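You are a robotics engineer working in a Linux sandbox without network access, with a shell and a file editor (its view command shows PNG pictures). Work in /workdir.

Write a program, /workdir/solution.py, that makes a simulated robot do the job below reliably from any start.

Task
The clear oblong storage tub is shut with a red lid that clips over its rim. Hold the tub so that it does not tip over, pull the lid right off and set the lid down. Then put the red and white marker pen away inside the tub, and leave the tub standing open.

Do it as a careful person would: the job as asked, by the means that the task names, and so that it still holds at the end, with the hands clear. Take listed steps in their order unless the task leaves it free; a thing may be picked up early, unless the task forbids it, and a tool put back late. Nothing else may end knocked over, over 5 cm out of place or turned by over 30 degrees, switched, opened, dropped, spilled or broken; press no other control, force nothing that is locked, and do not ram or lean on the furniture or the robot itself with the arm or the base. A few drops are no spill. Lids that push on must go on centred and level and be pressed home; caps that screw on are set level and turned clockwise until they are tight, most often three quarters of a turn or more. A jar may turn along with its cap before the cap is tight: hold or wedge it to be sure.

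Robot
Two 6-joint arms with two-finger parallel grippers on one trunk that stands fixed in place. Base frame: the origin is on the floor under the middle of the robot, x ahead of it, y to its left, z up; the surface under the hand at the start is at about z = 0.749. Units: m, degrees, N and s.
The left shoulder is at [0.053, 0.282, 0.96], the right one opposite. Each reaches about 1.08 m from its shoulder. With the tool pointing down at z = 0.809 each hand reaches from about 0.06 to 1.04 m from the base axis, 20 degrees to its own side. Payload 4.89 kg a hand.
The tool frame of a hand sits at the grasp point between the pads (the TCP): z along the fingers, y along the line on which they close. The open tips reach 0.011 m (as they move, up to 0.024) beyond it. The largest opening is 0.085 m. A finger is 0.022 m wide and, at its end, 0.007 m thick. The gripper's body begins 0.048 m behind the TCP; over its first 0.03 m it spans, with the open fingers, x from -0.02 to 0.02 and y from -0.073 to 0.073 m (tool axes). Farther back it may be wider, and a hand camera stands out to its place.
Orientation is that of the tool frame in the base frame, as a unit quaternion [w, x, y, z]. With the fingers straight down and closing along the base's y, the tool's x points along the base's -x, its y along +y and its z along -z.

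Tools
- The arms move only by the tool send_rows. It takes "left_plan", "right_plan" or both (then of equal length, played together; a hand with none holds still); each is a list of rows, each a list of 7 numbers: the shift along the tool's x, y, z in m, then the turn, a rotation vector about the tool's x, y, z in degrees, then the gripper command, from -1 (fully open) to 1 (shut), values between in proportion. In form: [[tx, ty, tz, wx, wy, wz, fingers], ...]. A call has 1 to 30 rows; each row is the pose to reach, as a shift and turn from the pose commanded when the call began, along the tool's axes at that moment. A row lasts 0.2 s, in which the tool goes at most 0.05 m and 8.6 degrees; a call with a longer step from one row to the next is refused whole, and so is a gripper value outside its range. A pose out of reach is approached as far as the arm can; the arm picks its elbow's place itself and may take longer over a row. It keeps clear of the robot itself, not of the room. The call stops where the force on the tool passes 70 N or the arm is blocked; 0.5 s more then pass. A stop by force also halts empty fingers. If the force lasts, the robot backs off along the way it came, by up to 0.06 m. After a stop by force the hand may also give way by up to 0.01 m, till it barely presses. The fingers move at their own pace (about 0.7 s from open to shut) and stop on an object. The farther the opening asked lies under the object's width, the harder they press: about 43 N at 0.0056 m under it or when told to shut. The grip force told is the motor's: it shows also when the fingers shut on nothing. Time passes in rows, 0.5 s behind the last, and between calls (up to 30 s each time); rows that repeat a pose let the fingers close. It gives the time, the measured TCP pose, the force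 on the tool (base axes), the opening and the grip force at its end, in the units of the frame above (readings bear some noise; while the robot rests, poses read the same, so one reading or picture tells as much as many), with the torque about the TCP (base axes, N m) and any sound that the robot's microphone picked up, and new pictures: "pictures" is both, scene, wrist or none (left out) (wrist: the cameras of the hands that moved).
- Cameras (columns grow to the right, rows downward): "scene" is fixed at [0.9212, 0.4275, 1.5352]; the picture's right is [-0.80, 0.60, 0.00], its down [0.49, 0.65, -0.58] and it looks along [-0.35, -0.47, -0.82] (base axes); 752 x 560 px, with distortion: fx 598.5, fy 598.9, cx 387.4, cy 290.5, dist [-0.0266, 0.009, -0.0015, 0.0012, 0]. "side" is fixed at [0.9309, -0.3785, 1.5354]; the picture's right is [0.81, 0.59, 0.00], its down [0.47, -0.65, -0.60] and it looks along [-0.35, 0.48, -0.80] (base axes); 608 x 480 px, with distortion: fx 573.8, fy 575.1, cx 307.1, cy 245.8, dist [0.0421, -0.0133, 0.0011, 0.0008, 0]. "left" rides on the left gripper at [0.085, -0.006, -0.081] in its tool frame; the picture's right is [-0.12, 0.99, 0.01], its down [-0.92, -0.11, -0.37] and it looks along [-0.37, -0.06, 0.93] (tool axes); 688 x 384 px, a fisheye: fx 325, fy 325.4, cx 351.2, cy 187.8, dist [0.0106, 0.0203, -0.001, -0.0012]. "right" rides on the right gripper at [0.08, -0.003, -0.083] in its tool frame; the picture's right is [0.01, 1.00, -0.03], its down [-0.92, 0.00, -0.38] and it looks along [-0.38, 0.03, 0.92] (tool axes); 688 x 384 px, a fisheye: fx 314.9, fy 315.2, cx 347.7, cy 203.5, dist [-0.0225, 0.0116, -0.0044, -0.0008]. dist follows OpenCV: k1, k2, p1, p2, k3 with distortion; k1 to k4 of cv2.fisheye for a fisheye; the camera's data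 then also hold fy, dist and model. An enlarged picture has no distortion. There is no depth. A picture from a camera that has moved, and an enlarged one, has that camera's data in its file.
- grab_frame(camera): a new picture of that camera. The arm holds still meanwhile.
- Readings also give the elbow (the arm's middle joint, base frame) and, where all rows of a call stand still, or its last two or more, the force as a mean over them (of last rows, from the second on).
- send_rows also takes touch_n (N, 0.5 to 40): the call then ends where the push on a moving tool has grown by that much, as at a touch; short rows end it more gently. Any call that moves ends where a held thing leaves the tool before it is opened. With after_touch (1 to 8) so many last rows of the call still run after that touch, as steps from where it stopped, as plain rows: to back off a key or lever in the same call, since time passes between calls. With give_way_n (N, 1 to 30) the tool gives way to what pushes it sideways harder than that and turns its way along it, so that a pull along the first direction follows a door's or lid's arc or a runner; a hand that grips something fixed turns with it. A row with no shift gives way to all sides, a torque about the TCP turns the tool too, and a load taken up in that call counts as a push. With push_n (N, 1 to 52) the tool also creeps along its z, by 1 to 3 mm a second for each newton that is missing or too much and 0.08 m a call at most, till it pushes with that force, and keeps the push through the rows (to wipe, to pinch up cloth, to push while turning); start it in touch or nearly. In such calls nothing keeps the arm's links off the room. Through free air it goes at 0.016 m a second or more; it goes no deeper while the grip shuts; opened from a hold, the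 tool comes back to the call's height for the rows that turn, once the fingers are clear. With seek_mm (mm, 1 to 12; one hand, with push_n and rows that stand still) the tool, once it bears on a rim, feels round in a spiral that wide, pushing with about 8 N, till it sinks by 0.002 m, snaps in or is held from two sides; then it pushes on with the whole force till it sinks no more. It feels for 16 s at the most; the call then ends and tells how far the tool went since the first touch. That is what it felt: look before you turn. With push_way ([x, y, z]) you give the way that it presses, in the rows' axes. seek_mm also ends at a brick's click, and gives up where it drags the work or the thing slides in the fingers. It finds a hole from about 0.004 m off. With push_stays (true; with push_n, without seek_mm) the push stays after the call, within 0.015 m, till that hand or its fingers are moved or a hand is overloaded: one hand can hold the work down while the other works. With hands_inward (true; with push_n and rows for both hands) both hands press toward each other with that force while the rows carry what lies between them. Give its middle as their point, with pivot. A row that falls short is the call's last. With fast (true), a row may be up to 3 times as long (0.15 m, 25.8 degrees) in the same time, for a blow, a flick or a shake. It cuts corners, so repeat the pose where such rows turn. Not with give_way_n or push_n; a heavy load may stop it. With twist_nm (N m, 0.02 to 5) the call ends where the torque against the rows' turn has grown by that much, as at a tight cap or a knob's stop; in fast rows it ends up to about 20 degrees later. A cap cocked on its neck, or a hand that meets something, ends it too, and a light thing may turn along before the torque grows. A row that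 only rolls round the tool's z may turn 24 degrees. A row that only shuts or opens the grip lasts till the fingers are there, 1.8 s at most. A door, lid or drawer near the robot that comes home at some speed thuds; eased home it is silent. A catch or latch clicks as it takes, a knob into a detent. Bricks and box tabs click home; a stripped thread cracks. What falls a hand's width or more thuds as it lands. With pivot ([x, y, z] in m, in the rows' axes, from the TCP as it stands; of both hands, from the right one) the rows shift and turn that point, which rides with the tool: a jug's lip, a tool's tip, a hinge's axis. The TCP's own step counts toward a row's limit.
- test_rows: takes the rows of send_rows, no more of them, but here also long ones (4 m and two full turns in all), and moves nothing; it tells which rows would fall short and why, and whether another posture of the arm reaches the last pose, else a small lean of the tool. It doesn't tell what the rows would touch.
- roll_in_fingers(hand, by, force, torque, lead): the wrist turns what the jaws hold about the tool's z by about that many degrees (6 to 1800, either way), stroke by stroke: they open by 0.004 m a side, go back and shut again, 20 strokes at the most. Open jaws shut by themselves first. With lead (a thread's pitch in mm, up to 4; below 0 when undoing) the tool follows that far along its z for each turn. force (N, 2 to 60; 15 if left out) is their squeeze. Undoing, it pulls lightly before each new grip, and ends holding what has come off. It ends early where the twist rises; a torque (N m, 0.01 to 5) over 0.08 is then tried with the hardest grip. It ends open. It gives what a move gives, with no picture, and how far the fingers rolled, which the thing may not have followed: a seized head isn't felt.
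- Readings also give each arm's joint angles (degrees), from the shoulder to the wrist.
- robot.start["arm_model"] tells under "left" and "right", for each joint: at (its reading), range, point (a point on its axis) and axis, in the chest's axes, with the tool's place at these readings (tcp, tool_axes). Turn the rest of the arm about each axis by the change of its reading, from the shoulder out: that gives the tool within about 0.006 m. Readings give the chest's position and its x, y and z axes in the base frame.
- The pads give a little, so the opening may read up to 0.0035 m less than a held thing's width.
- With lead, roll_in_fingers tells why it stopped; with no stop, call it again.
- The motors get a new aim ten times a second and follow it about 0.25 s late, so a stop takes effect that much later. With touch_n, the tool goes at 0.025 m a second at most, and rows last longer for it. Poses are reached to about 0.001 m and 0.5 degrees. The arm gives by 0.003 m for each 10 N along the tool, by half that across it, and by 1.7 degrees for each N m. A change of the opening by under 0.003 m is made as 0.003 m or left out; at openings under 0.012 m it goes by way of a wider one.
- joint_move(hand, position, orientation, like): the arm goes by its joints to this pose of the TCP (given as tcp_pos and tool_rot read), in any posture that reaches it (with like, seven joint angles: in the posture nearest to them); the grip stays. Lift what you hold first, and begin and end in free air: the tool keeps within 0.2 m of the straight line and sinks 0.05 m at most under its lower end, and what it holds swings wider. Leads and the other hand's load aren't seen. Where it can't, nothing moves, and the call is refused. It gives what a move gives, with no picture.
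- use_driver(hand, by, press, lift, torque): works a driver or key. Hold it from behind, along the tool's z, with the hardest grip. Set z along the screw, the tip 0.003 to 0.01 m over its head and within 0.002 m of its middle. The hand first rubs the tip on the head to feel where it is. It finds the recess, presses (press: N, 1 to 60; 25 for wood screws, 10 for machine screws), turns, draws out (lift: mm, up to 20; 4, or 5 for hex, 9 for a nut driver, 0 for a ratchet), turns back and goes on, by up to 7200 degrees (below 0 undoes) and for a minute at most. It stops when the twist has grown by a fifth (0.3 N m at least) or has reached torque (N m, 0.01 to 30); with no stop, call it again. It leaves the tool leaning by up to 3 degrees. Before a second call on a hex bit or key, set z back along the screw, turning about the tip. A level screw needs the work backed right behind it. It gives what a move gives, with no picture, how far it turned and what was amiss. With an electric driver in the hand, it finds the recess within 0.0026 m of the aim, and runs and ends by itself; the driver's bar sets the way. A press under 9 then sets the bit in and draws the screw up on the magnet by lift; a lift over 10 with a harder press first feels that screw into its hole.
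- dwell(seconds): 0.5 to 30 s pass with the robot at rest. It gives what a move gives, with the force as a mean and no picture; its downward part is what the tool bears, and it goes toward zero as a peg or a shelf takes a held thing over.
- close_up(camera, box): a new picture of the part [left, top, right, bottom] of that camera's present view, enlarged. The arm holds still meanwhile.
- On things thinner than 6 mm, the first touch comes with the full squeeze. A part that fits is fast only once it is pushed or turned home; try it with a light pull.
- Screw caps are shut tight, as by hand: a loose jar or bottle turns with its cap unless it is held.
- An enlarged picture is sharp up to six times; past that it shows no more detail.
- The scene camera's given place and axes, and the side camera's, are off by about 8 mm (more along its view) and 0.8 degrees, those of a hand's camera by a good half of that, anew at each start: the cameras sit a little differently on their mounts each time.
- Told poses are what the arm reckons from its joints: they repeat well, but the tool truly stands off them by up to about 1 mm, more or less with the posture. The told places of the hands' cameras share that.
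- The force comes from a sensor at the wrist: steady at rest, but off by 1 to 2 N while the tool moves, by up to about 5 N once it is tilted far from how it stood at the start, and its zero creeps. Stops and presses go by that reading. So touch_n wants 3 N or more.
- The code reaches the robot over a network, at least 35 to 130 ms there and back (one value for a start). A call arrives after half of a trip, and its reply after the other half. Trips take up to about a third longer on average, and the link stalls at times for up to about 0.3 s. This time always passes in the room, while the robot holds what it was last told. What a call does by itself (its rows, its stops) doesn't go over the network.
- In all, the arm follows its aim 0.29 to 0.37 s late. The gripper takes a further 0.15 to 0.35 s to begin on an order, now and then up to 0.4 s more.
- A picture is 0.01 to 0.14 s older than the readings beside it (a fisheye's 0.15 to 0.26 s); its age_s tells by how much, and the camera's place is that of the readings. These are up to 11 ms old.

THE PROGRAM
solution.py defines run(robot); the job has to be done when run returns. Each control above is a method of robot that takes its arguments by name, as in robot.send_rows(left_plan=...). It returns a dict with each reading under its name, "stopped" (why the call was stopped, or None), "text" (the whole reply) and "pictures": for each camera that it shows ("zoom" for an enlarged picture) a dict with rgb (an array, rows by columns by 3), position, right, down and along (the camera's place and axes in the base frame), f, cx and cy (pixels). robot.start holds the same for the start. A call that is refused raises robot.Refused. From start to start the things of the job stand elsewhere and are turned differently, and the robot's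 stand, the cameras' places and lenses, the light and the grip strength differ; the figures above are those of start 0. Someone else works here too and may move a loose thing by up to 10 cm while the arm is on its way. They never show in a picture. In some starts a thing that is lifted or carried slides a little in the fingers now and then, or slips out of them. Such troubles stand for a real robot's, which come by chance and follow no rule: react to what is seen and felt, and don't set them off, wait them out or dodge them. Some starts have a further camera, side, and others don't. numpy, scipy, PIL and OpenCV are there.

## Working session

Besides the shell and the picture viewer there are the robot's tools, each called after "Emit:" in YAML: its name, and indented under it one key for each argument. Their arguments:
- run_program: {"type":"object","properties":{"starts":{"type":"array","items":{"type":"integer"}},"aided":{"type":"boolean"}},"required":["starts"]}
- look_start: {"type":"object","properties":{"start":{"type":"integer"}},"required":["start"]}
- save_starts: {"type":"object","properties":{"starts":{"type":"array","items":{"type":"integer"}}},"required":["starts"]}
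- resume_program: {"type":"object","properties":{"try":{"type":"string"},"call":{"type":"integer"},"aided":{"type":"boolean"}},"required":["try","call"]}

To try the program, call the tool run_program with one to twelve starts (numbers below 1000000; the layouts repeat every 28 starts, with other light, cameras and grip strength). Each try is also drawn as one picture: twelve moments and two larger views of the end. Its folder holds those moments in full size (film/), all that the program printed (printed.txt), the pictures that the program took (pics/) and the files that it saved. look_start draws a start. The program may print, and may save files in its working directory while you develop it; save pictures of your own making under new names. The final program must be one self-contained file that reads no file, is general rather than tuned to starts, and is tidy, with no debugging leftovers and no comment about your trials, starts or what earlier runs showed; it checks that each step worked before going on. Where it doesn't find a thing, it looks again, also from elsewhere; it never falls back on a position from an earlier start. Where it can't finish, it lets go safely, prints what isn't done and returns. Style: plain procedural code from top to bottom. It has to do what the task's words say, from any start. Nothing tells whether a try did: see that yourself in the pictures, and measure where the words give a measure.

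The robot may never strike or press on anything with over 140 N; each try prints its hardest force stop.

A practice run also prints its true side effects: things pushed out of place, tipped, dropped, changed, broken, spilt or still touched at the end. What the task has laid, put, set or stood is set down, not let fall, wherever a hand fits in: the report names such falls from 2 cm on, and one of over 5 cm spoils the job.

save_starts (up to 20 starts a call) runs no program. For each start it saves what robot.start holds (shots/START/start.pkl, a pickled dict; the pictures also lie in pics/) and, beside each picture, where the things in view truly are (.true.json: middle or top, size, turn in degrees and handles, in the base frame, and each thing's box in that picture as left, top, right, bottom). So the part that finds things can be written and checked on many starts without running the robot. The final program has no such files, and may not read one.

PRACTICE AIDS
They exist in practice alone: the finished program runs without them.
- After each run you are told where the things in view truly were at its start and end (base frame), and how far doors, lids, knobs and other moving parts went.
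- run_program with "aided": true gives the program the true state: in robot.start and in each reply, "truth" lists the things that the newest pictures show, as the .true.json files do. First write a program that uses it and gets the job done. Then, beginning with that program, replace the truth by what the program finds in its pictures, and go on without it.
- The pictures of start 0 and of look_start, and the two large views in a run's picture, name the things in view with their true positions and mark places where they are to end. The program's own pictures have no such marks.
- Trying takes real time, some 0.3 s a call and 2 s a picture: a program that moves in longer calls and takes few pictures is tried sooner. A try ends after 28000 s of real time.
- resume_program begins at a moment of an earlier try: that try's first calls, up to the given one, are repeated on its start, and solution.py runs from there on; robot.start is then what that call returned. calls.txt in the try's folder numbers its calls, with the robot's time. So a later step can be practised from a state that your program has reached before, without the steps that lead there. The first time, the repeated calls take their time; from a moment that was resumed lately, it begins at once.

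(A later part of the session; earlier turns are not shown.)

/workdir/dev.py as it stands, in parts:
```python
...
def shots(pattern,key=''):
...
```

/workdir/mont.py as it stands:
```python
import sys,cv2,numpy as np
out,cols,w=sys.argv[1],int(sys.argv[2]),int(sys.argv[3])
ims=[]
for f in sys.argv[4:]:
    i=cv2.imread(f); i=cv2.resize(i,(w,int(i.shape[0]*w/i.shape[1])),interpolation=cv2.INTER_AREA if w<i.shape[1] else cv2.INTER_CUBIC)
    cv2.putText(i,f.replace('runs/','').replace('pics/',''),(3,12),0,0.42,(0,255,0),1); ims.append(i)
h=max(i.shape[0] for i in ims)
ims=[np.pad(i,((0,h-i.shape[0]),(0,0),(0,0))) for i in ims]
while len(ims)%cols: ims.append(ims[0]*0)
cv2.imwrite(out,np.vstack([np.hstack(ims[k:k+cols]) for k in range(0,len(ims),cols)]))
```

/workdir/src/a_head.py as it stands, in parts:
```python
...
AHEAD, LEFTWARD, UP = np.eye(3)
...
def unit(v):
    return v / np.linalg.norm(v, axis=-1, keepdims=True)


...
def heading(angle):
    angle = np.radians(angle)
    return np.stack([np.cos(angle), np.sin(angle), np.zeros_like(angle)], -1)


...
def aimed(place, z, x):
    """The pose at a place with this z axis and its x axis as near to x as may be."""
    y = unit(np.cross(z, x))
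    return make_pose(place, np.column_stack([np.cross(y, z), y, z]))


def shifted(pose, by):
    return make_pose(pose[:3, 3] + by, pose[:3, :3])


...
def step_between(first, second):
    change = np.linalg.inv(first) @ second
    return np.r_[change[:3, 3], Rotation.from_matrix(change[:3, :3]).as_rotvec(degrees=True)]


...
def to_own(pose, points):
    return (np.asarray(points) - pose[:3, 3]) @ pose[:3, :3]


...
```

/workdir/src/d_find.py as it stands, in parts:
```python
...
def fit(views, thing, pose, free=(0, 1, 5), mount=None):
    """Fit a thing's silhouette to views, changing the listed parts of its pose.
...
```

Emit:
run_program:
  starts: [6,7,8,10,11,12,13,28,29,30]
  aided: true

```text
start 6: the program ran to its end; ended at 160 s after 81 calls; force stops 0; side effects: none; picture: runs/017_start6/film.png
truly, at the start (base frame, m): trimmings tub middle [0.81, 0.124, 0.778], turned -59.0 degrees; marker pen middle [0.545, -0.082, 0.757], turned -164.0 degrees; small spray bottle trigger middle [0.7, -0.276, 0.928], turned to -0.0 degrees (shut 0.0, open 20.0); small spray bottle middle [0.695, -0.306, 0.86], turned -101.0 degrees; box lid middle [0.848, -0.209, 0.843], turned -122.0 degrees; lid middle [0.81, 0.124, 0.807], turned -59.0 degrees; gift box middle [0.848, -0.209, 0.795], turned -122.0 degrees; hand vacuum power button middle [0.512, -0.524, 0.9], slid to -0.0 (shut 0.0, open 0.002); hand vacuum middle [0.544, -0.45, 0.823], turned -113.0 degrees; kitchen scale tare button middle [0.74, -0.452, 0.767], slid to -0.0 (shut 0.0, open 0.002); gold sequin jar cap middle [0.942, -0.099, 0.821], turned -171.0 degrees; gold sequin jar middle [0.942, -0.099, 0.786], turned -171.0 degrees
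truly, at the end (base frame, m): trimmings tub middle [0.81, 0.124, 0.778], turned -59.0 degrees; marker pen middle [0.812, 0.124, 0.761], turned 120.0 degrees; hand vacuum power button middle [0.512, -0.524, 0.9], slid to -0.0 (shut 0.0, open 0.002); hand vacuum middle [0.544, -0.45, 0.823], turned -113.0 degrees; small spray bottle trigger middle [0.7, -0.276, 0.928], turned to -0.0 degrees (shut 0.0, open 20.0); small spray bottle middle [0.695, -0.306, 0.86], turned -101.0 degrees
truly, parts that move: small spray bottle trigger turns from 0 (shut) to 20 (open) degrees: -0 at the start, -0 to -0 on the way, -0 at the end; hand vacuum power button slides from 0 (shut) to 2 (open) mm: -0 at the start, -0 to -0 on the way, -0 at the end; kitchen scale tare button slides from 0 (shut) to 2 (open) mm: -0 at the start, -0 to -0 on the way, -0 at the end; top pedestal drawer slides from 0 (shut) to 455 (open) mm: 0 at the start, 0 to 0 on the way, 0 at the end

start 7: the program ran to its end; ended at 162 s after 84 calls; force stops 0; side effects: none; picture: runs/017_start7/film.png
truly, at the start (base frame, m): trimmings tub middle [0.874, 0.157, 0.783], turned -25.0 degrees; marker pen middle [0.784, -0.026, 0.762], turned 140.0 degrees; small spray bottle trigger middle [0.809, -0.214, 0.933], turned to -0.0 degrees (shut 0.0, open 20.0); lid middle [0.874, 0.157, 0.813], turned -25.0 degrees; hand vacuum power button middle [0.634, -0.52, 0.905], slid to -0.0 (shut 0.0, open 0.002); small spray bottle middle [0.83, -0.236, 0.866], turned -45.0 degrees; hand vacuum middle [0.668, -0.447, 0.829], turned -115.0 degrees
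truly, at the end (base frame, m): trimmings tub middle [0.875, 0.158, 0.784], turned -24.0 degrees; marker pen middle [0.876, 0.159, 0.766], turned 157.0 degrees; hand vacuum middle [0.668, -0.447, 0.829], turned -115.0 degrees
truly, parts that move: small spray bottle trigger turns from 0 (shut) to 20 (open) degrees: -0 at the start, -0 to -0 on the way, -0 at the end; hand vacuum power button slides from 0 (shut) to 2 (open) mm: -0 at the start, -0 to -0 on the way, -0 at the end

start 8: the program ran to its end; ended at 161 s after 83 calls; force stops 0; side effects: none; picture: runs/017_start8/film.png
truly, at the start (base frame, m): trimmings tub middle [0.849, 0.117, 0.79], turned -48.0 degrees; marker pen middle [0.729, -0.038, 0.769], turned -61.0 degrees; small spray bottle trigger middle [0.763, -0.276, 0.94], turned to -0.0 degrees (shut 0.0, open 20.0); small spray bottle middle [0.763, -0.306, 0.872], turned -89.0 degrees; lid middle [0.849, 0.117, 0.819], turned -48.0 degrees; box lid middle [0.902, -0.202, 0.85], turned -131.0 degrees
truly, at the end (base frame, m): trimmings tub middle [0.851, 0.118, 0.79], turned -49.0 degrees; marker pen middle [0.85, 0.116, 0.773], turned -49.0 degrees; hand vacuum power button middle [0.588, -0.542, 0.912], slid to -0.0 (shut 0.0, open 0.002); hand vacuum middle [0.607, -0.464, 0.835], turned -103.0 degrees; small spray bottle trigger middle [0.763, -0.276, 0.94], turned to -0.0 degrees (shut 0.0, open 20.0)
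truly, parts that move: small spray bottle trigger turns from 0 (shut) to 20 (open) degrees: -0 at the start, -0 to -0 on the way, -0 at the end; hand vacuum power button slides from 0 (shut) to 2 (open) mm: -0 at the start, -0 to -0 on the way, -0 at the end; kitchen scale tare button slides from 0 (shut) to 2 (open) mm: -0 at the start, -0 to -0 on the way, -0 at the end; top pedestal drawer slides from 0 (shut) to 455 (open) mm: 0 at the start, 0 to 0 on the way, 0 at the end

start 10: the program crashed; ended at 135 s after 71 calls; force stops 0; side effects: marker is still touched; picture: runs/017_start10/film.png
truly, at the start (base frame, m): trimmings tub middle [0.868, 0.0, 0.786], turned -50.0 degrees; marker pen middle [0.663, -0.193, 0.765], turned 20.0 degrees; small spray bottle trigger middle [0.729, -0.354, 0.936], turned to -0.0 degrees (shut 0.0, open 20.0); small spray bottle middle [0.757, -0.366, 0.868], turned -22.0 degrees; box lid middle [0.856, -0.269, 0.854], turned -142.0 degrees; gift box middle [0.856, -0.269, 0.805], turned -142.0 degrees; lid middle [0.868, 0.0, 0.815], turned -50.0 degrees; hand vacuum power button middle [0.487, -0.6, 0.908], slid to -0.0 (shut 0.0, open 0.002); hand vacuum middle [0.559, -0.564, 0.831], turned -153.0 degrees
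truly, at the end (base frame, m): trimmings tub middle [0.869, 0.0, 0.786], turned -49.0 degrees; marker pen middle [0.663, -0.194, 0.849], turned 20.0 degrees; small spray bottle trigger middle [0.729, -0.354, 0.936], turned to -0.0 degrees (shut 0.0, open 20.0); small spray bottle middle [0.757, -0.366, 0.868], turned -22.0 degrees; box lid middle [0.856, -0.269, 0.854], turned -142.0 degrees; gift box middle [0.856, -0.269, 0.805], turned -142.0 degrees; lid middle [0.527, -0.342, 0.769], turned -112.0 degrees; hand vacuum power button middle [0.487, -0.6, 0.908], slid to -0.0 (shut 0.0, open 0.002); gold sequin jar cap middle [1.004, -0.29, 0.829], turned -148.0 degrees; hand vacuum middle [0.559, -0.564, 0.831], turned -153.0 degrees; gold sequin jar middle [1.004, -0.29, 0.794], turned -148.0 degrees; kitchen scale tare button middle [0.733, -0.574, 0.775], slid to -0.0 (shut 0.0, open 0.002); sequin dish middle [0.931, -0.485, 0.779], turned -174.0 degrees; pom-pom dish middle [1.03, -0.418, 0.779], turned -167.0 degrees
truly, parts that move: small spray bottle trigger turns from 0 (shut) to 20 (open) degrees: -0 at the start, -0 to -0 on the way, -0 at the end; hand vacuum power button slides from 0 (shut) to 2 (open) mm: -0 at the start, -0 to -0 on the way, -0 at the end; kitchen scale tare button slides from 0 (shut) to 2 (open) mm: -0 at the start, -0 to -0 on the way, -0 at the end; top pedestal drawer slides from 0 (shut) to 455 (open) mm: 0 at the start, 0 to 0 on the way, 0 at the end; ink pad lid turns from 0 (shut) to 178 (open) degrees: -0 at the start, -0 to -0 on the way, -0 at the end
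Traceback (most recent call last):
  File "solution.py", line 1052, in run
    try: _run(_Bot(robot))
         ~~~~^^^^^^^^^^^^^
  File "solution.py", line 1005, in run
    stow_pen(job)
    ~~~~~~~~^^^^^
  File "solution.py", line 977, in stow_pen
    lower_pen(job)
    ~~~~~~~~~^^^^^
  File "solution.py", line 950, in lower_pen
    way = aim_pen(job)
  File "solution.py", line 926, in aim_pen
    end, = best_choice([(1,), (-1,)], lambda end: 0.00005 * gap(here, tub_way(job, end)[0])[1],
           ~~~~~~~~~~~^^^^^^^^^^^^^^^^^^^^^^^^^^^^^^^^^^^^^^^^^^^^^^^^^^^^^^^^^^^^^^^^^^^^^^^^^
  File "solution.py", line 1045, in best_choice
    import time; t=time.process_time(); r=_best(choices,cost,room,what); _tr('     CHOICE',what,np.round(r,3),'room %.3f'%room(*r),'%.1fs'%(time.process_time()-t)); return r
                                          ~~~~~^^^^^^^^^^^^^^^^^^^^^^^^
  File "solution.py", line 580, in best_choice
    raise Setback(f"there is no way to {what}")
<run_path>.Setback: there is no way to bring the pen to the tub

start 11: the program ran to its end; ended at 178 s after 95 calls; force stops 0; side effects: none; picture: runs/017_start11/film.png
truly, at the start (base frame, m): trimmings tub middle [0.828, 0.121, 0.788], turned -60.0 degrees; marker pen middle [0.584, -0.1, 0.766], turned 72.0 degrees; small spray bottle trigger middle [0.745, -0.229, 0.938], turned to -0.0 degrees (shut 0.0, open 20.0); small spray bottle middle [0.756, -0.258, 0.87], turned -69.0 degrees; hand vacuum power button middle [0.491, -0.521, 0.909], slid to -0.0 (shut 0.0, open 0.002); box lid middle [0.874, -0.187, 0.855], turned -149.0 degrees; hand vacuum middle [0.558, -0.477, 0.833], turned -147.0 degrees; lid middle [0.828, 0.121, 0.817], turned -60.0 degrees
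truly, at the end (base frame, m): trimmings tub middle [0.829, 0.121, 0.788], turned -60.0 degrees; marker pen middle [0.829, 0.119, 0.771], turned 119.0 degrees; hand vacuum power button middle [0.491, -0.521, 0.909], slid to -0.0 (shut 0.0, open 0.002); hand vacuum middle [0.558, -0.477, 0.833], turned -147.0 degrees; small spray bottle trigger middle [0.745, -0.229, 0.938], turned to -0.0 degrees (shut 0.0, open 20.0)
truly, parts that move: small spray bottle trigger turns from 0 (shut) to 20 (open) degrees: -0 at the start, -0 to -0 on the way, -0 at the end; hand vacuum power button slides from 0 (shut) to 2 (open) mm: -0 at the start, -0 to -0 on the way, -0 at the end; top pedestal drawer slides from 0 (shut) to 455 (open) mm: 0 at the start, 0 to 0 on the way, 0 at the end; kitchen scale tare button slides from 0 (shut) to 2 (open) mm: -0 at the start, -0 to -0 on the way, -0 at the end; ink pad lid turns from 0 (shut) to 178 (open) degrees: -0 at the start, -0 to -0 on the way, -0 at the end

start 12: the program ran to its end; ended at 188 s after 97 calls; force stops 0; side effects: none; picture: runs/017_start12/film.png
truly, at the start (base frame, m): trimmings tub middle [0.856, 0.216, 0.79], turned -42.0 degrees; marker pen middle [0.597, -0.089, 0.769], turned -130.0 degrees; small spray bottle trigger middle [0.806, -0.189, 0.94], turned to -0.0 degrees (shut 0.0, open 20.0); small spray bottle middle [0.833, -0.204, 0.872], turned -29.0 degrees; hand vacuum power button middle [0.604, -0.474, 0.912], slid to -0.0 (shut 0.0, open 0.002); hand vacuum middle [0.639, -0.402, 0.836], turned -116.0 degrees; box lid middle [0.946, -0.047, 0.852], turned -129.0 degrees; kitchen scale tare button middle [0.808, -0.376, 0.779], slid to -0.0 (shut 0.0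, open 0.002)
truly, at the end (base frame, m): trimmings tub middle [0.856, 0.217, 0.79], turned -42.0 degrees; marker pen middle [0.856, 0.218, 0.773], turned 138.0 degrees; hand vacuum power button middle [0.604, -0.474, 0.912], slid to -0.0 (shut 0.0, open 0.002); hand vacuum middle [0.639, -0.402, 0.836], turned -116.0 degrees
truly, parts that move: small spray bottle trigger turns from 0 (shut) to 20 (open) degrees: -0 at the start, -0 to -0 on the way, -0 at the end; hand vacuum power button slides from 0 (shut) to 2 (open) mm: -0 at the start, -0 to -0 on the way, -0 at the end; kitchen scale tare button slides from 0 (shut) to 2 (open) mm: -0 at the start, -0 to -0 on the way, -0 at the end; ink pad lid turns from 0 (shut) to 178 (open) degrees: -0 at the start, -0 to -0 on the way, -0 at the end

start 13: the program ran to its end; ended at 161 s after 85 calls; force stops 0; side effects: none; picture: runs/017_start13/film.png
truly, at the start (base frame, m): trimmings tub middle [0.856, 0.107, 0.779], turned -45.0 degrees; marker pen middle [0.71, -0.228, 0.758], turned 72.0 degrees; small spray bottle trigger middle [0.787, -0.295, 0.929], turned to -0.0 degrees (shut 0.0, open 20.0); hand vacuum power button middle [0.576, -0.585, 0.901], slid to -0.0 (shut 0.0, open 0.002); small spray bottle middle [0.812, -0.312, 0.862], turned -35.0 degrees; hand vacuum middle [0.609, -0.511, 0.825], turned -114.0 degrees
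truly, at the end (base frame, m): trimmings tub middle [0.856, 0.107, 0.78], turned -45.0 degrees; marker pen middle [0.856, 0.109, 0.762], turned 135.0 degrees; hand vacuum power button middle [0.576, -0.585, 0.901], slid to -0.0 (shut 0.0, open 0.002); hand vacuum middle [0.609, -0.511, 0.825], turned -114.0 degrees; small spray bottle trigger middle [0.787, -0.295, 0.929], turned to -0.0 degrees (shut 0.0, open 20.0)
truly, parts that move: small spray bottle trigger turns from 0 (shut) to 20 (open) degrees: -0 at the start, -0 to -0 on the way, -0 at the end; hand vacuum power button slides from 0 (shut) to 2 (open) mm: -0 at the start, -0 to -0 on the way, -0 at the end; ink pad lid turns from 0 (shut) to 178 (open) degrees: -0 at the start, -0 to -0 on the way, -0 at the end; kitchen scale tare button slides from 0 (shut) to 2 (open) mm: -0 at the start, -0 to -0 on the way, -0 at the end

start 28: the program crashed; ended at 131 s after 69 calls; force stops 0; side effects: marker is still touched; picture: runs/017_start28/film.png
truly, at the start (base frame, m): trimmings tub middle [0.837, 0.156, 0.779], turned -57.0 degrees; marker pen middle [0.714, -0.175, 0.758], turned 31.0 degrees; small spray bottle trigger middle [0.765, -0.249, 0.929], turned to -0.0 degrees (shut 0.0, open 20.0); small spray bottle middle [0.789, -0.268, 0.861], turned -39.0 degrees; hand vacuum power button middle [0.529, -0.51, 0.901], slid to -0.0 (shut 0.0, open 0.002); hand vacuum middle [0.568, -0.439, 0.825], turned -119.0 degrees; lid middle [0.837, 0.156, 0.808], turned -57.0 degrees; box lid middle [0.877, -0.144, 0.838], turned -152.0 degrees; gift box middle [0.877, -0.144, 0.794], turned -152.0 degrees; kitchen scale tare button middle [0.731, -0.457, 0.768], slid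 to -0.0 (shut 0.0, open 0.002)
truly, at the end (base frame, m): trimmings tub middle [0.838, 0.155, 0.779], turned -57.0 degrees; marker pen middle [0.842, 0.152, 0.862], turned -60.0 degrees; lid middle [0.713, -0.005, 0.763], turned -121.0 degrees; hand vacuum power button middle [0.529, -0.51, 0.901], slid to -0.0 (shut 0.0, open 0.002); gold sequin jar cap middle [1.007, -0.076, 0.822], turned -118.0 degrees; gold sequin jar middle [1.007, -0.076, 0.787], turned -118.0 degrees; box lid middle [0.877, -0.144, 0.838], turned -152.0 degrees; ball of twine middle [1.122, 0.22, 0.782], turned -121.0 degrees; gift box middle [0.877, -0.144, 0.794], turned -152.0 degrees; hand vacuum middle [0.568, -0.439, 0.825], turned -119.0 degrees; small spray bottle trigger middle [0.765, -0.249, 0.929], turned to -0.0 degrees (shut 0.0, open 20.0); glue brush middle [1.233, 0.256, 0.754], turned -86.0 degrees; small spray bottle middle [0.789, -0.268, 0.861], turned -39.0 degrees; dark green pom-pom middle [1.021, -0.231, 0.771], turned -155.0 degrees; white pom-pom middle [1.011, -0.235, 0.762], turned -155.0 degrees; dark green pom-pom middle [1.029, -0.237, 0.771], turned -155.0 degrees
truly, parts that move: small spray bottle trigger turns from 0 (shut) to 20 (open) degrees: -0 at the start, -0 to -0 on the way, -0 at the end; hand vacuum power button slides from 0 (shut) to 2 (open) mm: -0 at the start, -0 to -0 on the way, -0 at the end; kitchen scale tare button slides from 0 (shut) to 2 (open) mm: -0 at the start, -0 to -0 on the way, -0 at the end
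Traceback (most recent call last):
  File "solution.py", line 1052, in run
    try: _run(_Bot(robot))
         ~~~~^^^^^^^^^^^^^
  File "solution.py", line 1005, in run
    stow_pen(job)
    ~~~~~~~~^^^^^
  File "solution.py", line 977, in stow_pen
    lower_pen(job)
    ~~~~~~~~~^^^^^
  File "solution.py", line 950, in lower_pen
    way = aim_pen(job)
  File "solution.py", line 926, in aim_pen
    end, = best_choice([(1,), (-1,)], lambda end: 0.00005 * gap(here, tub_way(job, end)[0])[1],
           ~~~~~~~~~~~^^^^^^^^^^^^^^^^^^^^^^^^^^^^^^^^^^^^^^^^^^^^^^^^^^^^^^^^^^^^^^^^^^^^^^^^^
  File "solution.py", line 1045, in best_choice
    import time; t=time.process_time(); r=_best(choices,cost,room,what); _tr('     CHOICE',what,np.round(r,3),'room %.3f'%room(*r),'%.1fs'%(time.process_time()-t)); return r
                                          ~~~~~^^^^^^^^^^^^^^^^^^^^^^^^
  File "solution.py", line 580, in best_choice
    raise Setback(f"there is no way to {what}")
<run_path>.Setback: there is no way to bring the pen to the tub

start 29: the program ran to its end; ended at 248 s after 134 calls; force stops 0; side effects: none; picture: runs/017_start29/film.png
truly, at the start (base frame, m): trimmings tub middle [0.865, 0.086, 0.785], turned -35.0 degrees; marker pen middle [0.646, -0.158, 0.764], turned -141.0 degrees; small spray bottle trigger middle [0.82, -0.333, 0.935], turned to -0.0 degrees (shut 0.0, open 20.0); hand vacuum power button middle [0.545, -0.561, 0.907], slid to -0.0 (shut 0.0, open 0.002); hand vacuum middle [0.603, -0.507, 0.831], turned -137.0 degrees; small spray bottle middle [0.85, -0.334, 0.867], turned -2.0 degrees
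truly, at the end (base frame, m): trimmings tub middle [0.867, 0.088, 0.785], turned -36.0 degrees; marker pen middle [0.867, 0.087, 0.767], turned 144.0 degrees; hand vacuum power button middle [0.545, -0.561, 0.907], slid to -0.0 (shut 0.0, open 0.002); hand vacuum middle [0.603, -0.507, 0.831], turned -137.0 degrees; lid middle [0.556, -0.34, 0.768], turned -121.0 degrees
truly, parts that move: small spray bottle trigger turns from 0 (shut) to 20 (open) degrees: -0 at the start, -0 to -0 on the way, -0 at the end; hand vacuum power button slides from 0 (shut) to 2 (open) mm: -0 at the start, -0 to -0 on the way, -0 at the end; glue gun power key slides from 0 (shut) to 2 (open) mm: -0 at the start, -0 to -0 on the way, -0 at the end; kitchen scale tare button slides from 0 (shut) to 2 (open) mm: -0 at the start, -0 to -0 on the way, -0 at the end; ink pad lid turns from 0 (shut) to 178 (open) degrees: -0 at the start, -0 to -0 on the way, -0 at the end

start 30: the program ran to its end; ended at 158 s after 80 calls; force stops 0; side effects: none; picture: runs/017_start30/film.png
truly, at the start (base frame, m): trimmings tub middle [0.863, 0.267, 0.786], turned -57.0 degrees; marker pen middle [0.773, 0.077, 0.765], turned -112.0 degrees; small spray bottle trigger middle [0.819, -0.095, 0.936], turned to -0.0 degrees (shut 0.0, open 20.0); small spray bottle middle [0.84, -0.118, 0.868], turned -47.0 degrees; hand vacuum power button middle [0.635, -0.431, 0.908], slid to -0.0 (shut 0.0, open 0.002); hand vacuum middle [0.685, -0.369, 0.832], turned -129.0 degrees
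truly, at the end (base frame, m): trimmings tub middle [0.862, 0.266, 0.786], turned -57.0 degrees; marker pen middle [0.862, 0.265, 0.769], turned -57.0 degrees; hand vacuum power button middle [0.635, -0.431, 0.908], slid to -0.0 (shut 0.0, open 0.002); hand vacuum middle [0.685, -0.369, 0.832], turned -129.0 degrees
truly, parts that move: small spray bottle trigger turns from 0 (shut) to 20 (open) degrees: -0 at the start, -0 to -0 on the way, -0 at the end; hand vacuum power button slides from 0 (shut) to 2 (open) mm: -0 at the start, -0 to -0 on the way, -0 at the end; kitchen scale tare button slides from 0 (shut) to 2 (open) mm: -0 at the start, -0 to -0 on the way, -0 at the end; top pedestal drawer slides from 0 (shut) to 455 (open) mm: 0 at the start, 0 to 0 on the way, 0 at the end
```

```bash
cd /workdir && for n in 10 28; do echo == $n; tail -n 16 runs/017_start$n/trace.txt | grep -v "sight" | cut -c1-200; done; for n in 11 12 29; do echo == $n; grep -v "sight\|take_view" runs/017_start$n/trace.txt | grep -A100 "stow_pen" | sed 's/stow_pen\///; s/F \[[^]]*\]//' | cut -c1-170; done
```

```text
== 10
     fit pen 2 [ 0.6624 -0.1929  0.7651] yaw 19.8 pitch 2.1 share 0.97  | true [0.663, -0.193, 0.765] 20.0 tilt 0 z [0.756, 0.774]
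     CHOICE reach the pen [1 0 0] room 0.053 0.0s
64 stow_pen/pick_pen_up/swing_to l t 122.3 [0.6632, -0.1942, 0.9006] F [-0.2, 0.0, 0.3] w 0.0852  
66 stow_pen/pick_pen_up/travel/move l t 125.4 [0.6624, -0.1927, 0.831] F [0.1, -0.3, 0.1] w 0.0404  
67 stow_pen/pick_pen_up/pen_lies_still/take_view left
     close [ 0.663  -0.1933  0.764 ] yaw 19.4 pitch 0.0 | true [0.663, -0.193, 0.765] 20.0 tilt 0 z [0.756, 0.774]
68 stow_pen/pick_pen_up/move l t 129.8 [0.6628, -0.1932, 0.7808] F [-0.4, 0.0, 0.4] w 0.0404  
69 stow_pen/pick_pen_up/pen_lies_still/take_view left
     close [ 0.6631 -0.1932  0.764 ] yaw 19.6 pitch 0.0 | true [0.663, -0.193, 0.765] 20.0 tilt 0 z [0.756, 0.774]
70 stow_pen/pick_pen_up/set_jaws l t 132.2 [0.6629, -0.1932, 0.781] F [-0.1, 0.2, 0.3] w 0.0164  
71 stow_pen/pick_pen_up/move l t 134.7 [0.6636, -0.1935, 0.8659] F [0.2, -0.1, -0.5] w 0.0164  
== 28
     close [ 0.7138 -0.1733  0.758 ] yaw 31.0 pitch 0.0 | true [0.714, -0.175, 0.758] 31.0 tilt 0 z [0.749, 0.767]
62 stow_pen/pick_pen_up/move l t 117.8 [0.7139, -0.173, 0.7751] F [0.4, -0.8, 1.1] w 0.0405  
63 stow_pen/pick_pen_up/pen_lies_still/take_view left
     close [ 0.7136 -0.1733  0.758 ] yaw 30.9 pitch 0.0 | true [0.714, -0.175, 0.758] 31.0 tilt 0 z [0.749, 0.767]
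64 stow_pen/pick_pen_up/set_jaws l t 120.3 [0.7139, -0.173, 0.7752] F [0.5, -0.9, 0.9] w 0.0167  
65 stow_pen/pick_pen_up/move l t 124.1 [0.6276, -0.0855, 0.8593] F [0.8, 0.2, -0.3] w 0.0163  
     CHOICE bring the pen to the tub [-1] room 0.093 0.0s
66 stow_pen/lower_pen/aim_pen/move l t 128.4 [0.8384, 0.1543, 0.8558] F [0.4, -0.2, -0.1] w 0.0163  
67 stow_pen/lower_pen/aim_pen/take_view left
     close [0.836  0.151  0.8118] yaw -52.9 pitch 17.4 | true [0.837, 0.154, 0.838] -56.0 tilt 0 z [0.829, 0.847]
     fit tub 1 [0.8373 0.1553 0.749 ] yaw -56.7 pitch 0.0 share 0.79  | true [0.838, 0.155, 0.779] -57.0 tilt 0 z [0.749, 0.81]
     CHOICE bring the pen to the tub [-1] room 0.091 0.0s
68 stow_pen/lower_pen/aim_pen/move l t 130.9 [0.8465, 0.1477, 0.8792] F [0.2, 0.0, -0.3] w 0.0163  
69 stow_pen/lower_pen/aim_pen/take_view left
     close [0.8409 0.1381 0.7972] yaw -47.1 pitch 45.3 | true [0.842, 0.152, 0.862] -60.0 tilt 17 z [0.834, 0.891]
     fit tub 1 [0.8377 0.1553 0.749 ] yaw -56.7 pitch 0.0 share 0.80  | true [0.838, 0.155, 0.779] -57.0 tilt 0 z [0.749, 0.81]
== 11
46 locate_tub/view_from_above/swing_to l t 97.3 [0.737, 0.1759, 1.0068]  w 0.0853  
49 locate_pen/view_from_above/swing_to l t 101.1 [0.4789, -0.1214, 1.0076]  w 0.0853  
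52 locate_pen/view_from_above/swing_to l t 105.3 [0.555, 0.0057, 1.0072]  w 0.0853  
     fit pen 2 [ 0.5814 -0.0991  0.7664] yaw 72.2 pitch 0.9 share 0.97  | true [0.584, -0.1, 0.766] 72.0 tilt 0 z [0.757, 0.775]
     CHOICE reach the pen [1 0 0] room 0.055 0.0s
55 pick_pen_up/swing_to l t 108.8 [0.6135, -0.1313, 0.9027]  w 0.0853  
57 pick_pen_up/travel/move l t 112.1 [0.5817, -0.0982, 0.8326]  w 0.0401  
     close None | true [0.64, -0.132, 0.767] 63.0 tilt 126 z [0.753, 0.781]
59 pick_pen_up/move l t 114.4 [0.6136, -0.1315, 0.8677]  w 0.0401  
60 move l t 116.7 [0.6136, -0.1316, 0.9181]  w 0.0853  
61 locate_tub/view_from_above/swing_to l t 118.4 [0.7383, 0.1752, 1.0073]  w 0.0853  
64 locate_pen/view_from_above/swing_to l t 122.2 [0.4792, -0.1245, 1.0071]  w 0.0853  
67 locate_pen/view_from_above/swing_to l t 126.4 [0.5565, 0.0032, 1.0075]  w 0.0853  
     fit pen 2 [ 0.64   -0.1315  0.7662] yaw 63.0 pitch 0.6 share 0.87  | true [0.64, -0.132, 0.767] 63.0 tilt 126 z [0.753, 0.781]
     CHOICE reach the pen [1 0 0] room 0.017 0.0s
70 pick_pen_up/swing_to l t 130.0 [0.6266, -0.1181, 0.9025]  w 0.0853  
72 pick_pen_up/travel/move l t 133.1 [0.6397, -0.1316, 0.8329]  w 0.0405  
     close [ 0.6408 -0.1313  0.7658] yaw 63.0 pitch 0.0 | true [0.64, -0.132, 0.767] 63.0 tilt 126 z [0.753, 0.781]
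74 pick_pen_up/move l t 137.5 [0.6414, -0.1314, 0.783]  w 0.0405  
     close [ 0.6406 -0.1316  0.7658] yaw 62.9 pitch 0.0 | true [0.64, -0.132, 0.767] 63.0 tilt 126 z [0.753, 0.781]
76 pick_pen_up/set_jaws l t 140.0 [0.6415, -0.1316, 0.7832]  w 0.0163  
77 pick_pen_up/move l t 142.5 [0.6259, -0.1172, 0.8674]  w 0.0163  
     CHOICE bring the pen to the tub [-1] room 0.093 0.0s
78 lower_pen/aim_pen/move l t 146.9 [0.8279, 0.1215, 0.8618]  w 0.0163  
     close [0.8269 0.1217 0.8468] yaw 120.6 pitch 1.6 | true [0.828, 0.12, 0.846] 120.0 tilt 126 z [0.832, 0.86]
     fit tub 1 [0.8274 0.1209 0.7568] yaw -59.8 pitch 0.0 share 0.75  | true [0.829, 0.121, 0.788] -60.0 tilt 0 z [0.757, 0.818]
80 lower_pen/move l t 152.5 [0.8282, 0.1207, 0.8075]  w 0.0163  
81 lower_pen/move l t 155.8 [0.8283, 0.1208, 0.7947]  w 0.0163 STOP stopped in row 14 (left hand): the force on the tool changed by as much as was asked; the commanded po
82 lower_pen/move l t 158.2 [0.8284, 0.1209, 0.7977]  w 0.0231  
83 lower_pen/move l t 161.0 [0.8282, 0.1212, 0.8595]  w 0.0231  
84 move l t 163.2 [0.8282, 0.1212, 0.9102]  w 0.0853  
85 locate_tub/view_from_above/swing_to l t 164.7 [0.7371, 0.1754, 1.0072]  w 0.0853  
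88 locate_pen/view_from_above/swing_to l t 168.0 [0.7251, 0.0957, 1.0068]  w 0.0853  
91 locate_pen/view_from_above/swing_to l t 172.1 [0.8019, 0.2228, 1.007]  w 0.0853  
     fit pen 2 [0.8293 0.119  0.7701] yaw 119.5 pitch 1.3 share 0.85  | true [0.829, 0.119, 0.771] 119.0 tilt 126 z [0.757, 0.785]
94 rest/swing_to l t 176.6 [0.3897, 0.4203, 1.0995]  w 0.0853  
== 12
48 locate_tub/view_from_above/swing_to l t 100.1 [0.8106, 0.2924, 1.0225]  w 0.0852  
51 locate_pen/view_from_above/swing_to l t 104.0 [0.5059, -0.0667, 1.022]  w 0.0852  
54 locate_pen/view_from_above/swing_to l t 108.2 [0.6122, -0.0002, 1.0221]  w 0.0852  
     fit pen 2 [ 0.5977 -0.0897  0.7683] yaw -130.1 pitch 0.1 share 0.97  | true [0.597, -0.089, 0.769] -130.0 tilt 0 z [0.76, 0.778]
     CHOICE reach the pen [1 0 0] room 0.090 0.0s
57 pick_pen_up/swing_to l t 114.2 [0.6066, -0.0977, 0.9058]  w 0.0852  
59 pick_pen_up/travel/move l t 117.3 [0.5976, -0.0894, 0.8355]  w 0.04  
     close None | true [0.62, -0.02, 0.769] -133.0 tilt 0 z [0.76, 0.778]
61 pick_pen_up/move l t 119.9 [0.607, -0.0979, 0.8711]  w 0.04  
62 move l t 121.5 [0.6066, -0.0978, 0.9206]  w 0.0852  
63 locate_tub/view_from_above/swing_to l t 124.9 [0.8104, 0.2931, 1.0216]  w 0.0852  
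66 locate_pen/view_from_above/swing_to l t 128.8 [0.5118, -0.0701, 1.0218]  w 0.0852  
69 locate_pen/view_from_above/swing_to l t 133.0 [0.6182, -0.0041, 1.0217]  w 0.0852  
     fit pen 2 [ 0.6211 -0.0204  0.7673] yaw -133.8 pitch 1.7 share 0.94  | true [0.62, -0.02, 0.769] -133.0 tilt 0 z [0.76, 0.778]
     CHOICE reach the pen [1 0 0] room 0.059 0.0s
72 pick_pen_up/swing_to l t 138.8 [0.652, -0.0481, 0.9061]  w 0.0852  
74 pick_pen_up/travel/move l t 142.1 [0.6211, -0.0205, 0.8348]  w 0.0404  
     close [ 0.6211 -0.0208  0.7686] yaw -132.8 pitch 0.0 | true [0.62, -0.02, 0.769] -133.0 tilt 0 z [0.76, 0.778]
76 pick_pen_up/move l t 146.5 [0.6208, -0.021, 0.7861]  w 0.0404  
     close [ 0.6211 -0.0209  0.7686] yaw -132.8 pitch 0.0 | true [0.62, -0.02, 0.769] -133.0 tilt 0 z [0.76, 0.778]
78 pick_pen_up/set_jaws l t 149.0 [0.6208, -0.021, 0.7862]  w 0.0164  
79 pick_pen_up/move l t 151.8 [0.6512, -0.0477, 0.8705]  w 0.0164  
     CHOICE bring the pen to the tub [-1] room 0.106 0.0s
80 lower_pen/aim_pen/move l t 156.4 [0.8575, 0.2167, 0.8665]  w 0.0164  
     close [0.8591 0.2159 0.848 ] yaw 137.7 pitch -0.4 | true [0.859, 0.216, 0.849] 138.0 tilt 1 z [0.84, 0.859]
     fit tub 1 [0.8564 0.2175 0.7596] yaw -41.8 pitch 0.0 share 0.78  | true [0.856, 0.217, 0.79] -42.0 tilt 0 z [0.76, 0.821]
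82 lower_pen/move l t 162.3 [0.8547, 0.2182, 0.8134]  w 0.0164  
83 lower_pen/move l t 166.1 [0.855, 0.2182, 0.7984]  w 0.0164 STOP stopped in row 16 (left hand): the force on the tool changed by as much as was asked; the commanded pos
84 lower_pen/move l t 168.5 [0.8551, 0.218, 0.8015]  w 0.0232  
85 lower_pen/move l t 171.4 [0.8551, 0.2182, 0.8663]  w 0.0232  
86 move l t 173.7 [0.8547, 0.2185, 0.9161]  w 0.0852  
87 locate_tub/view_from_above/swing_to l t 174.9 [0.8098, 0.2923, 1.0227]  w 0.0852  
90 locate_pen/view_from_above/swing_to l t 178.3 [0.7712, 0.2379, 1.022]  w 0.0852  
93 locate_pen/view_from_above/swing_to l t 182.4 [0.8767, 0.3031, 1.0225]  w 0.0852  
     fit pen 2 [0.8561 0.2179 0.772 ] yaw 137.9 pitch 0.0 share 0.91  | true [0.856, 0.218, 0.773] 138.0 tilt 0 z [0.764, 0.782]
96 rest/swing_to l t 187.1 [0.3894, 0.42, 1.0999]  w 0.0852  
== 29
47 locate_tub/view_from_above/swing_to l t 100.3 [0.7897, 0.1588, 1.0066]  w 0.0852  
50 locate_pen/view_from_above/swing_to l t 104.2 [0.5438, -0.1631, 1.0066]  w 0.0852  
53 locate_pen/view_from_above/swing_to l t 108.4 [0.647, -0.0569, 1.0066]  w 0.0852  
     fit pen 2 [ 0.6452 -0.1585  0.7634] yaw -141.5 pitch 0.5 share 0.97  | true [0.646, -0.158, 0.764] -141.0 tilt 0 z [0.755, 0.773]
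     CHOICE reach the pen [1 0 0] room 0.097 0.0s
56 pick_pen_up/swing_to l t 114.3 [0.6469, -0.1605, 0.9014]  w 0.0852  
58 pick_pen_up/travel/move l t 117.4 [0.6456, -0.1587, 0.8314]  w 0.0405  
     close [ 0.6961 -0.1242  0.7645] yaw -141.8 pitch 0.0 | true [0.712, -0.11, 0.764] -142.0 tilt 0 z [0.755, 0.773]
60 pick_pen_up/move l t 120.0 [0.6473, -0.1606, 0.8665]  w 0.0405  
61 move l t 121.6 [0.6479, -0.1608, 0.9166]  w 0.0848  
62 locate_tub/view_from_above/swing_to l t 124.7 [0.7903, 0.1594, 1.0066]  w 0.0848  
65 locate_pen/view_from_above/swing_to l t 128.5 [0.5408, -0.1606, 1.0067]  w 0.0848  
68 locate_pen/view_from_above/swing_to l t 132.8 [0.6434, -0.0542, 1.0063]  w 0.0848  
     fit pen 2 [ 0.7117 -0.1095  0.7639] yaw -141.5 pitch -0.4 share 0.97  | true [0.712, -0.11, 0.764] -142.0 tilt 0 z [0.755, 0.773]
     CHOICE reach the pen [1 0 0] room 0.062 0.0s
71 pick_pen_up/swing_to l t 138.6 [0.7052, -0.1027, 0.9017]  w 0.0848  
73 pick_pen_up/travel/move l t 141.9 [0.7118, -0.1103, 0.8316]  w 0.0399  
     close [ 0.7149 -0.1096  0.7645] yaw -141.4 pitch 0.0 | true [0.712, -0.11, 0.764] -142.0 tilt 0 z [0.755, 0.773]
75 pick_pen_up/move l t 146.4 [0.715, -0.1092, 0.7815]  w 0.0399  
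     close [ 0.713  -0.1112  0.7645] yaw -141.4 pitch 0.0 | true [0.712, -0.11, 0.764] -142.0 tilt 0 z [0.755, 0.773]
77 pick_pen_up/set_jaws l t 148.7 [0.715, -0.1092, 0.7816]  w 0.0163  
78 pick_pen_up/move l t 151.3 [0.7056, -0.1032, 0.8664]  w 0.0163  
     CHOICE bring the pen to the tub [-1] room 0.070 0.0s
79 lower_pen/aim_pen/move l t 153.2 [0.7772, -0.0204, 0.8632]  w 0.0 STOP stopped in row 6 (left hand): the held thing left the tool; the commanded pose is now the measur
80 move l t 154.7 [0.7773, -0.0202, 0.9134]  w 0.0852  
81 locate_tub/view_from_above/swing_to l t 157.0 [0.7906, 0.1597, 1.0069]  w 0.0852  
84 locate_pen/view_from_above/swing_to l t 160.5 [0.6695, -0.0226, 1.0067]  w 0.0852  
87 locate_pen/view_from_above/swing_to l t 164.7 [0.7726, 0.084, 1.0068]  w 0.0852  
     fit pen 2 [ 0.7642 -0.0868  0.7635] yaw -161.2 pitch -0.1 share 0.98  | true [0.765, -0.089, 0.763] -162.0 tilt 145 z [0.749, 0.777]
     CHOICE reach the pen [1 0 0] room 0.038 0.0s
90 pick_pen_up/swing_to l t 170.3 [0.7429, -0.0659, 0.9011]  w 0.0852  
92 pick_pen_up/travel/move l t 173.4 [0.7638, -0.0871, 0.8316]  w 0.0405  
     close [ 0.7633 -0.0884  0.7645] yaw -161.6 pitch 0.0 | true [0.765, -0.089, 0.763] -162.0 tilt 145 z [0.749, 0.777]
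94 pick_pen_up/move l t 177.8 [0.7637, -0.0881, 0.7815]  w 0.0405  
     close [ 0.7645 -0.088   0.7645] yaw -161.6 pitch 0.0 | true [0.765, -0.089, 0.763] -162.0 tilt 145 z [0.749, 0.777]
96 pick_pen_up/set_jaws l t 180.2 [0.7638, -0.0881, 0.7816]  w 0.0163  
97 pick_pen_up/move l t 183.0 [0.7424, -0.0658, 0.8665]  w 0.0163  
     CHOICE bring the pen to the tub [-1] room 0.067 0.0s
98 lower_pen/aim_pen/move l t 184.8 [0.792, -0.0033, 0.8643]  w 0.0 STOP stopped in row 5 (left hand): the held thing left the tool; the commanded pose is now the measure
99 move l t 186.4 [0.7922, -0.0032, 0.9145]  w 0.0852  
100 locate_tub/view_from_above/swing_to l t 188.5 [0.7904, 0.1594, 1.0067]  w 0.0852  
103 locate_pen/view_from_above/swing_to l t 192.0 [0.6881, -0.0055, 1.0066]  w 0.0852  
106 locate_pen/view_from_above/swing_to l t 196.2 [0.7914, 0.1014, 1.0069]  w 0.0852  
     fit pen 2 [0.7614 0.0811 0.7645] yaw 162.5 pitch -0.9 share 0.89  | true [0.762, 0.079, 0.763] 163.0 tilt 157 z [0.75, 0.775]
     CHOICE reach the pen [ 1 20  0] room 0.019 0.0s
109 pick_pen_up/swing_to l t 201.0 [0.8027, 0.0237, 0.8992]  w 0.0852  
111 pick_pen_up/travel/move l t 204.6 [0.739, 0.0883, 0.83]  w 0.0399  
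     close [0.7657 0.0789 0.7645] yaw 162.7 pitch 0.0 | true [0.762, 0.079, 0.763] 163.0 tilt 157 z [0.75, 0.775]
113 pick_pen_up/move l t 209.2 [0.7596, 0.0811, 0.782]  w 0.0399  
     close [0.7605 0.0804 0.7645] yaw 162.7 pitch 0.0 | true [0.762, 0.079, 0.763] 163.0 tilt 157 z [0.75, 0.775]
115 pick_pen_up/set_jaws l t 211.5 [0.7596, 0.0811, 0.7821]  w 0.0168  
116 pick_pen_up/move l t 214.9 [0.8027, 0.0233, 0.8649]  w 0.0168  
     CHOICE bring the pen to the tub [-1] room 0.131 0.0s
117 lower_pen/aim_pen/move l t 217.1 [0.8652, 0.0875, 0.8611]  w 0.0168  
     close [0.8668 0.0855 0.8425] yaw 145.3 pitch -0.5 | true [0.867, 0.085, 0.842] 145.0 tilt 157 z [0.829, 0.854]
     fit tub 1 [0.866  0.0867 0.7555] yaw -35.4 pitch 0.0 share 0.65  | true [0.866, 0.087, 0.785] -36.0 tilt 0 z [0.755, 0.816]
119 lower_pen/move l t 222.7 [0.8641, 0.0887, 0.809]  w 0.0168  
120 lower_pen/move l t 225.9 [0.8647, 0.089, 0.7986]  w 0.0168 STOP stopped in row 13 (left hand): the force on the tool changed by as much as was asked; the commanded po
121 lower_pen/move l t 228.3 [0.8645, 0.0889, 0.801]  w 0.0236  
122 lower_pen/move l t 231.1 [0.8643, 0.0891, 0.8624]  w 0.0236  
123 move l t 232.6 [0.8645, 0.089, 0.9128]  w 0.0852  
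124 locate_tub/view_from_above/swing_to l t 234.3 [0.7909, 0.16, 1.0067]  w 0.0852  
127 locate_pen/view_from_above/swing_to l t 237.6 [0.7614, 0.0855, 1.0069]  w 0.0852  
130 locate_pen/view_from_above/swing_to l t 241.8 [0.8641, 0.1919, 1.0064]  w 0.0852  
     fit pen 2 [0.8673 0.0882 0.7675] yaw 143.9 pitch 0.4 share 0.74  | true [0.867, 0.087, 0.767] 144.0 tilt 162 z [0.755, 0.78]
133 rest/swing_to l t 246.6 [0.3899, 0.4197, 1.0996]  w 0.0852  
```

```bash
cd /workdir && cat > t2.py <<'E'
from dev import *
ims=[]
for s in shots('01[67]*','aim_pen/take_view'):
    t=s.T['marker pen']; tool=s.tools['left']
    c=np.array(t['centre']); al=tool[:3,0]*np.sign(tool[:3,0]@heading(t['yaw']))
    if '29' in s.name: al=heading(t['yaw'])
    true=aimed(c,unit(np.cross(al,np.cross(UP,al))),al)
    out=[]
    for free in((0,1,5),(0,1,4,5),(0,1,2,4,5)):
        fits=[fit([s.view],'pen',shifted(true,sl*true[:3,0]),free) for sl in np.linspace(-0.048,0.048,13)+0.002]
        p,_,sh=max(fits,key=itemgetter(2)); st=step_between(true,p)
        out.append('%.2f x%+.1f z%+.1f p%+.0f'%(sh,st[0]*1e3,st[2]*1e3,st[4]))
    print(s.name,(to_own(tool,c)*1e3).round(1),'cap' if al@tool[:3,0]>0 else 'tail',' | '.join(out))
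    ims.append(s.file)
open('files.txt','w').write(' '.join(ims))
E
python t2.py; python mont.py m0.png 3 1500 $(cat files.txt | tr ' ' '\n' | tail -n 9)
```

```text
016_start1/70 [-0.5  1.4 16.4] cap 0.68 x+0.8 z+0.0 p+0 | 0.60 x+0.8 z-0.0 p+2 | 0.60 x+0.8 z+0.3 p+2
016_start4/65 [-0.6  1.3 17.6] cap 0.70 x+0.1 z-0.0 p+0 | 0.68 x-0.5 z+0.0 p-0 | 0.68 x-0.9 z-2.1 p+1
016_start9/68 [ 0.3  2.  18.6] cap 0.64 x-0.0 z+0.0 p+0 | 0.64 x-2.8 z-0.0 p+2 | 0.74 x+0.2 z+4.6 p+7
017_start11/79 [-1.4 -0.7 15.8] cap 0.77 x+0.9 z+0.0 p+0 | 0.78 x+0.7 z+0.1 p-2 | 0.78 x+0.6 z+0.3 p-2
017_start12/81 [-1.6  0.3 17.5] cap 0.70 x+0.9 z+0.0 p+0 | 0.72 x+0.9 z+0.0 p+0 | 0.72 x+0.7 z-0.7 p+1
017_start13/67 [-0.8  1.1 17.7] cap 0.53 x-1.1 z+0.0 p+0 | 0.68 x+0.1 z-0.1 p-4 | 0.66 x-0.5 z+0.0 p-4
017_start13/69 [-0.7  1.9 17.7] cap 0.54 x-7.2 z-0.0 p-0 | 0.67 x-0.5 z+0.1 p-4 | 0.67 x-0.5 z+0.1 p-4
017_start28/67 [ 0.7 -1.5 17.8] tail 0.52 x-0.6 z+0.0 p+0 | 0.63 x-1.1 z+0.0 p+7 | 0.64 x+1.6 z-23.5 p-14
017_start28/69 [ 0.7 -1.6 18.2] tail 0.57 x-0.4 z-0.0 p+0 | 0.68 x+43.2 z+35.3 p-73 | 0.70 x-0.2 z-3.7 p+4
017_start29/118 [ 3.8 -1.1 18.9] cap 0.71 x-4.9 z+0.0 p+0 | 0.77 x+0.4 z-0.0 p+1 | 0.77 x+0.9 z+0.7 p+1
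017_start30/64 [ 0.6  1.5 16.6] cap 0.65 x+0.0 z+0.0 p-0 | 0.67 x+0.1 z+0.0 p-1 | 0.67 x-0.2 z-1.4 p+0
017_start6/65 [ 0.6  2.3 17.6] cap 0.53 x-0.8 z+0.0 p-0 | 0.55 x-0.7 z+0.0 p-1 | 0.64 x-1.2 z-3.2 p+1
017_start7/66 [ 0.5  1.9 15.9] cap 0.64 x-1.2 z+0.0 p+0 | 0.55 x-1.4 z-0.0 p+3 | 0.74 x-0.8 z-9.9 p-10
017_start7/68 [ 0.   1.8 15.9] cap 0.56 x-0.9 z+0.0 p-0 | 0.57 x-1.0 z-0.1 p+3 | 0.69 x-7.9 z-6.6 p-3
017_start8/67 [-1.6  0.7 18.2] cap 0.79 x-0.1 z-0.0 p+0 | 0.79 x-0.1 z-0.0 p+1 | 0.78 x-0.0 z+0.9 p+1
```

View /workdir/m0.png

```text
read_image /workdir/m0.png failed: ret.returncode=1, ret.stderr=b'convert: the picture is 4500x2511 pixels; each side may be at most 4096\n'
```

```bash
cd /workdir && python mont.py m0.png 3 600 $(cat files.txt | tr ' ' '\n' | tail -n 9)
```

```text
(no output)
```

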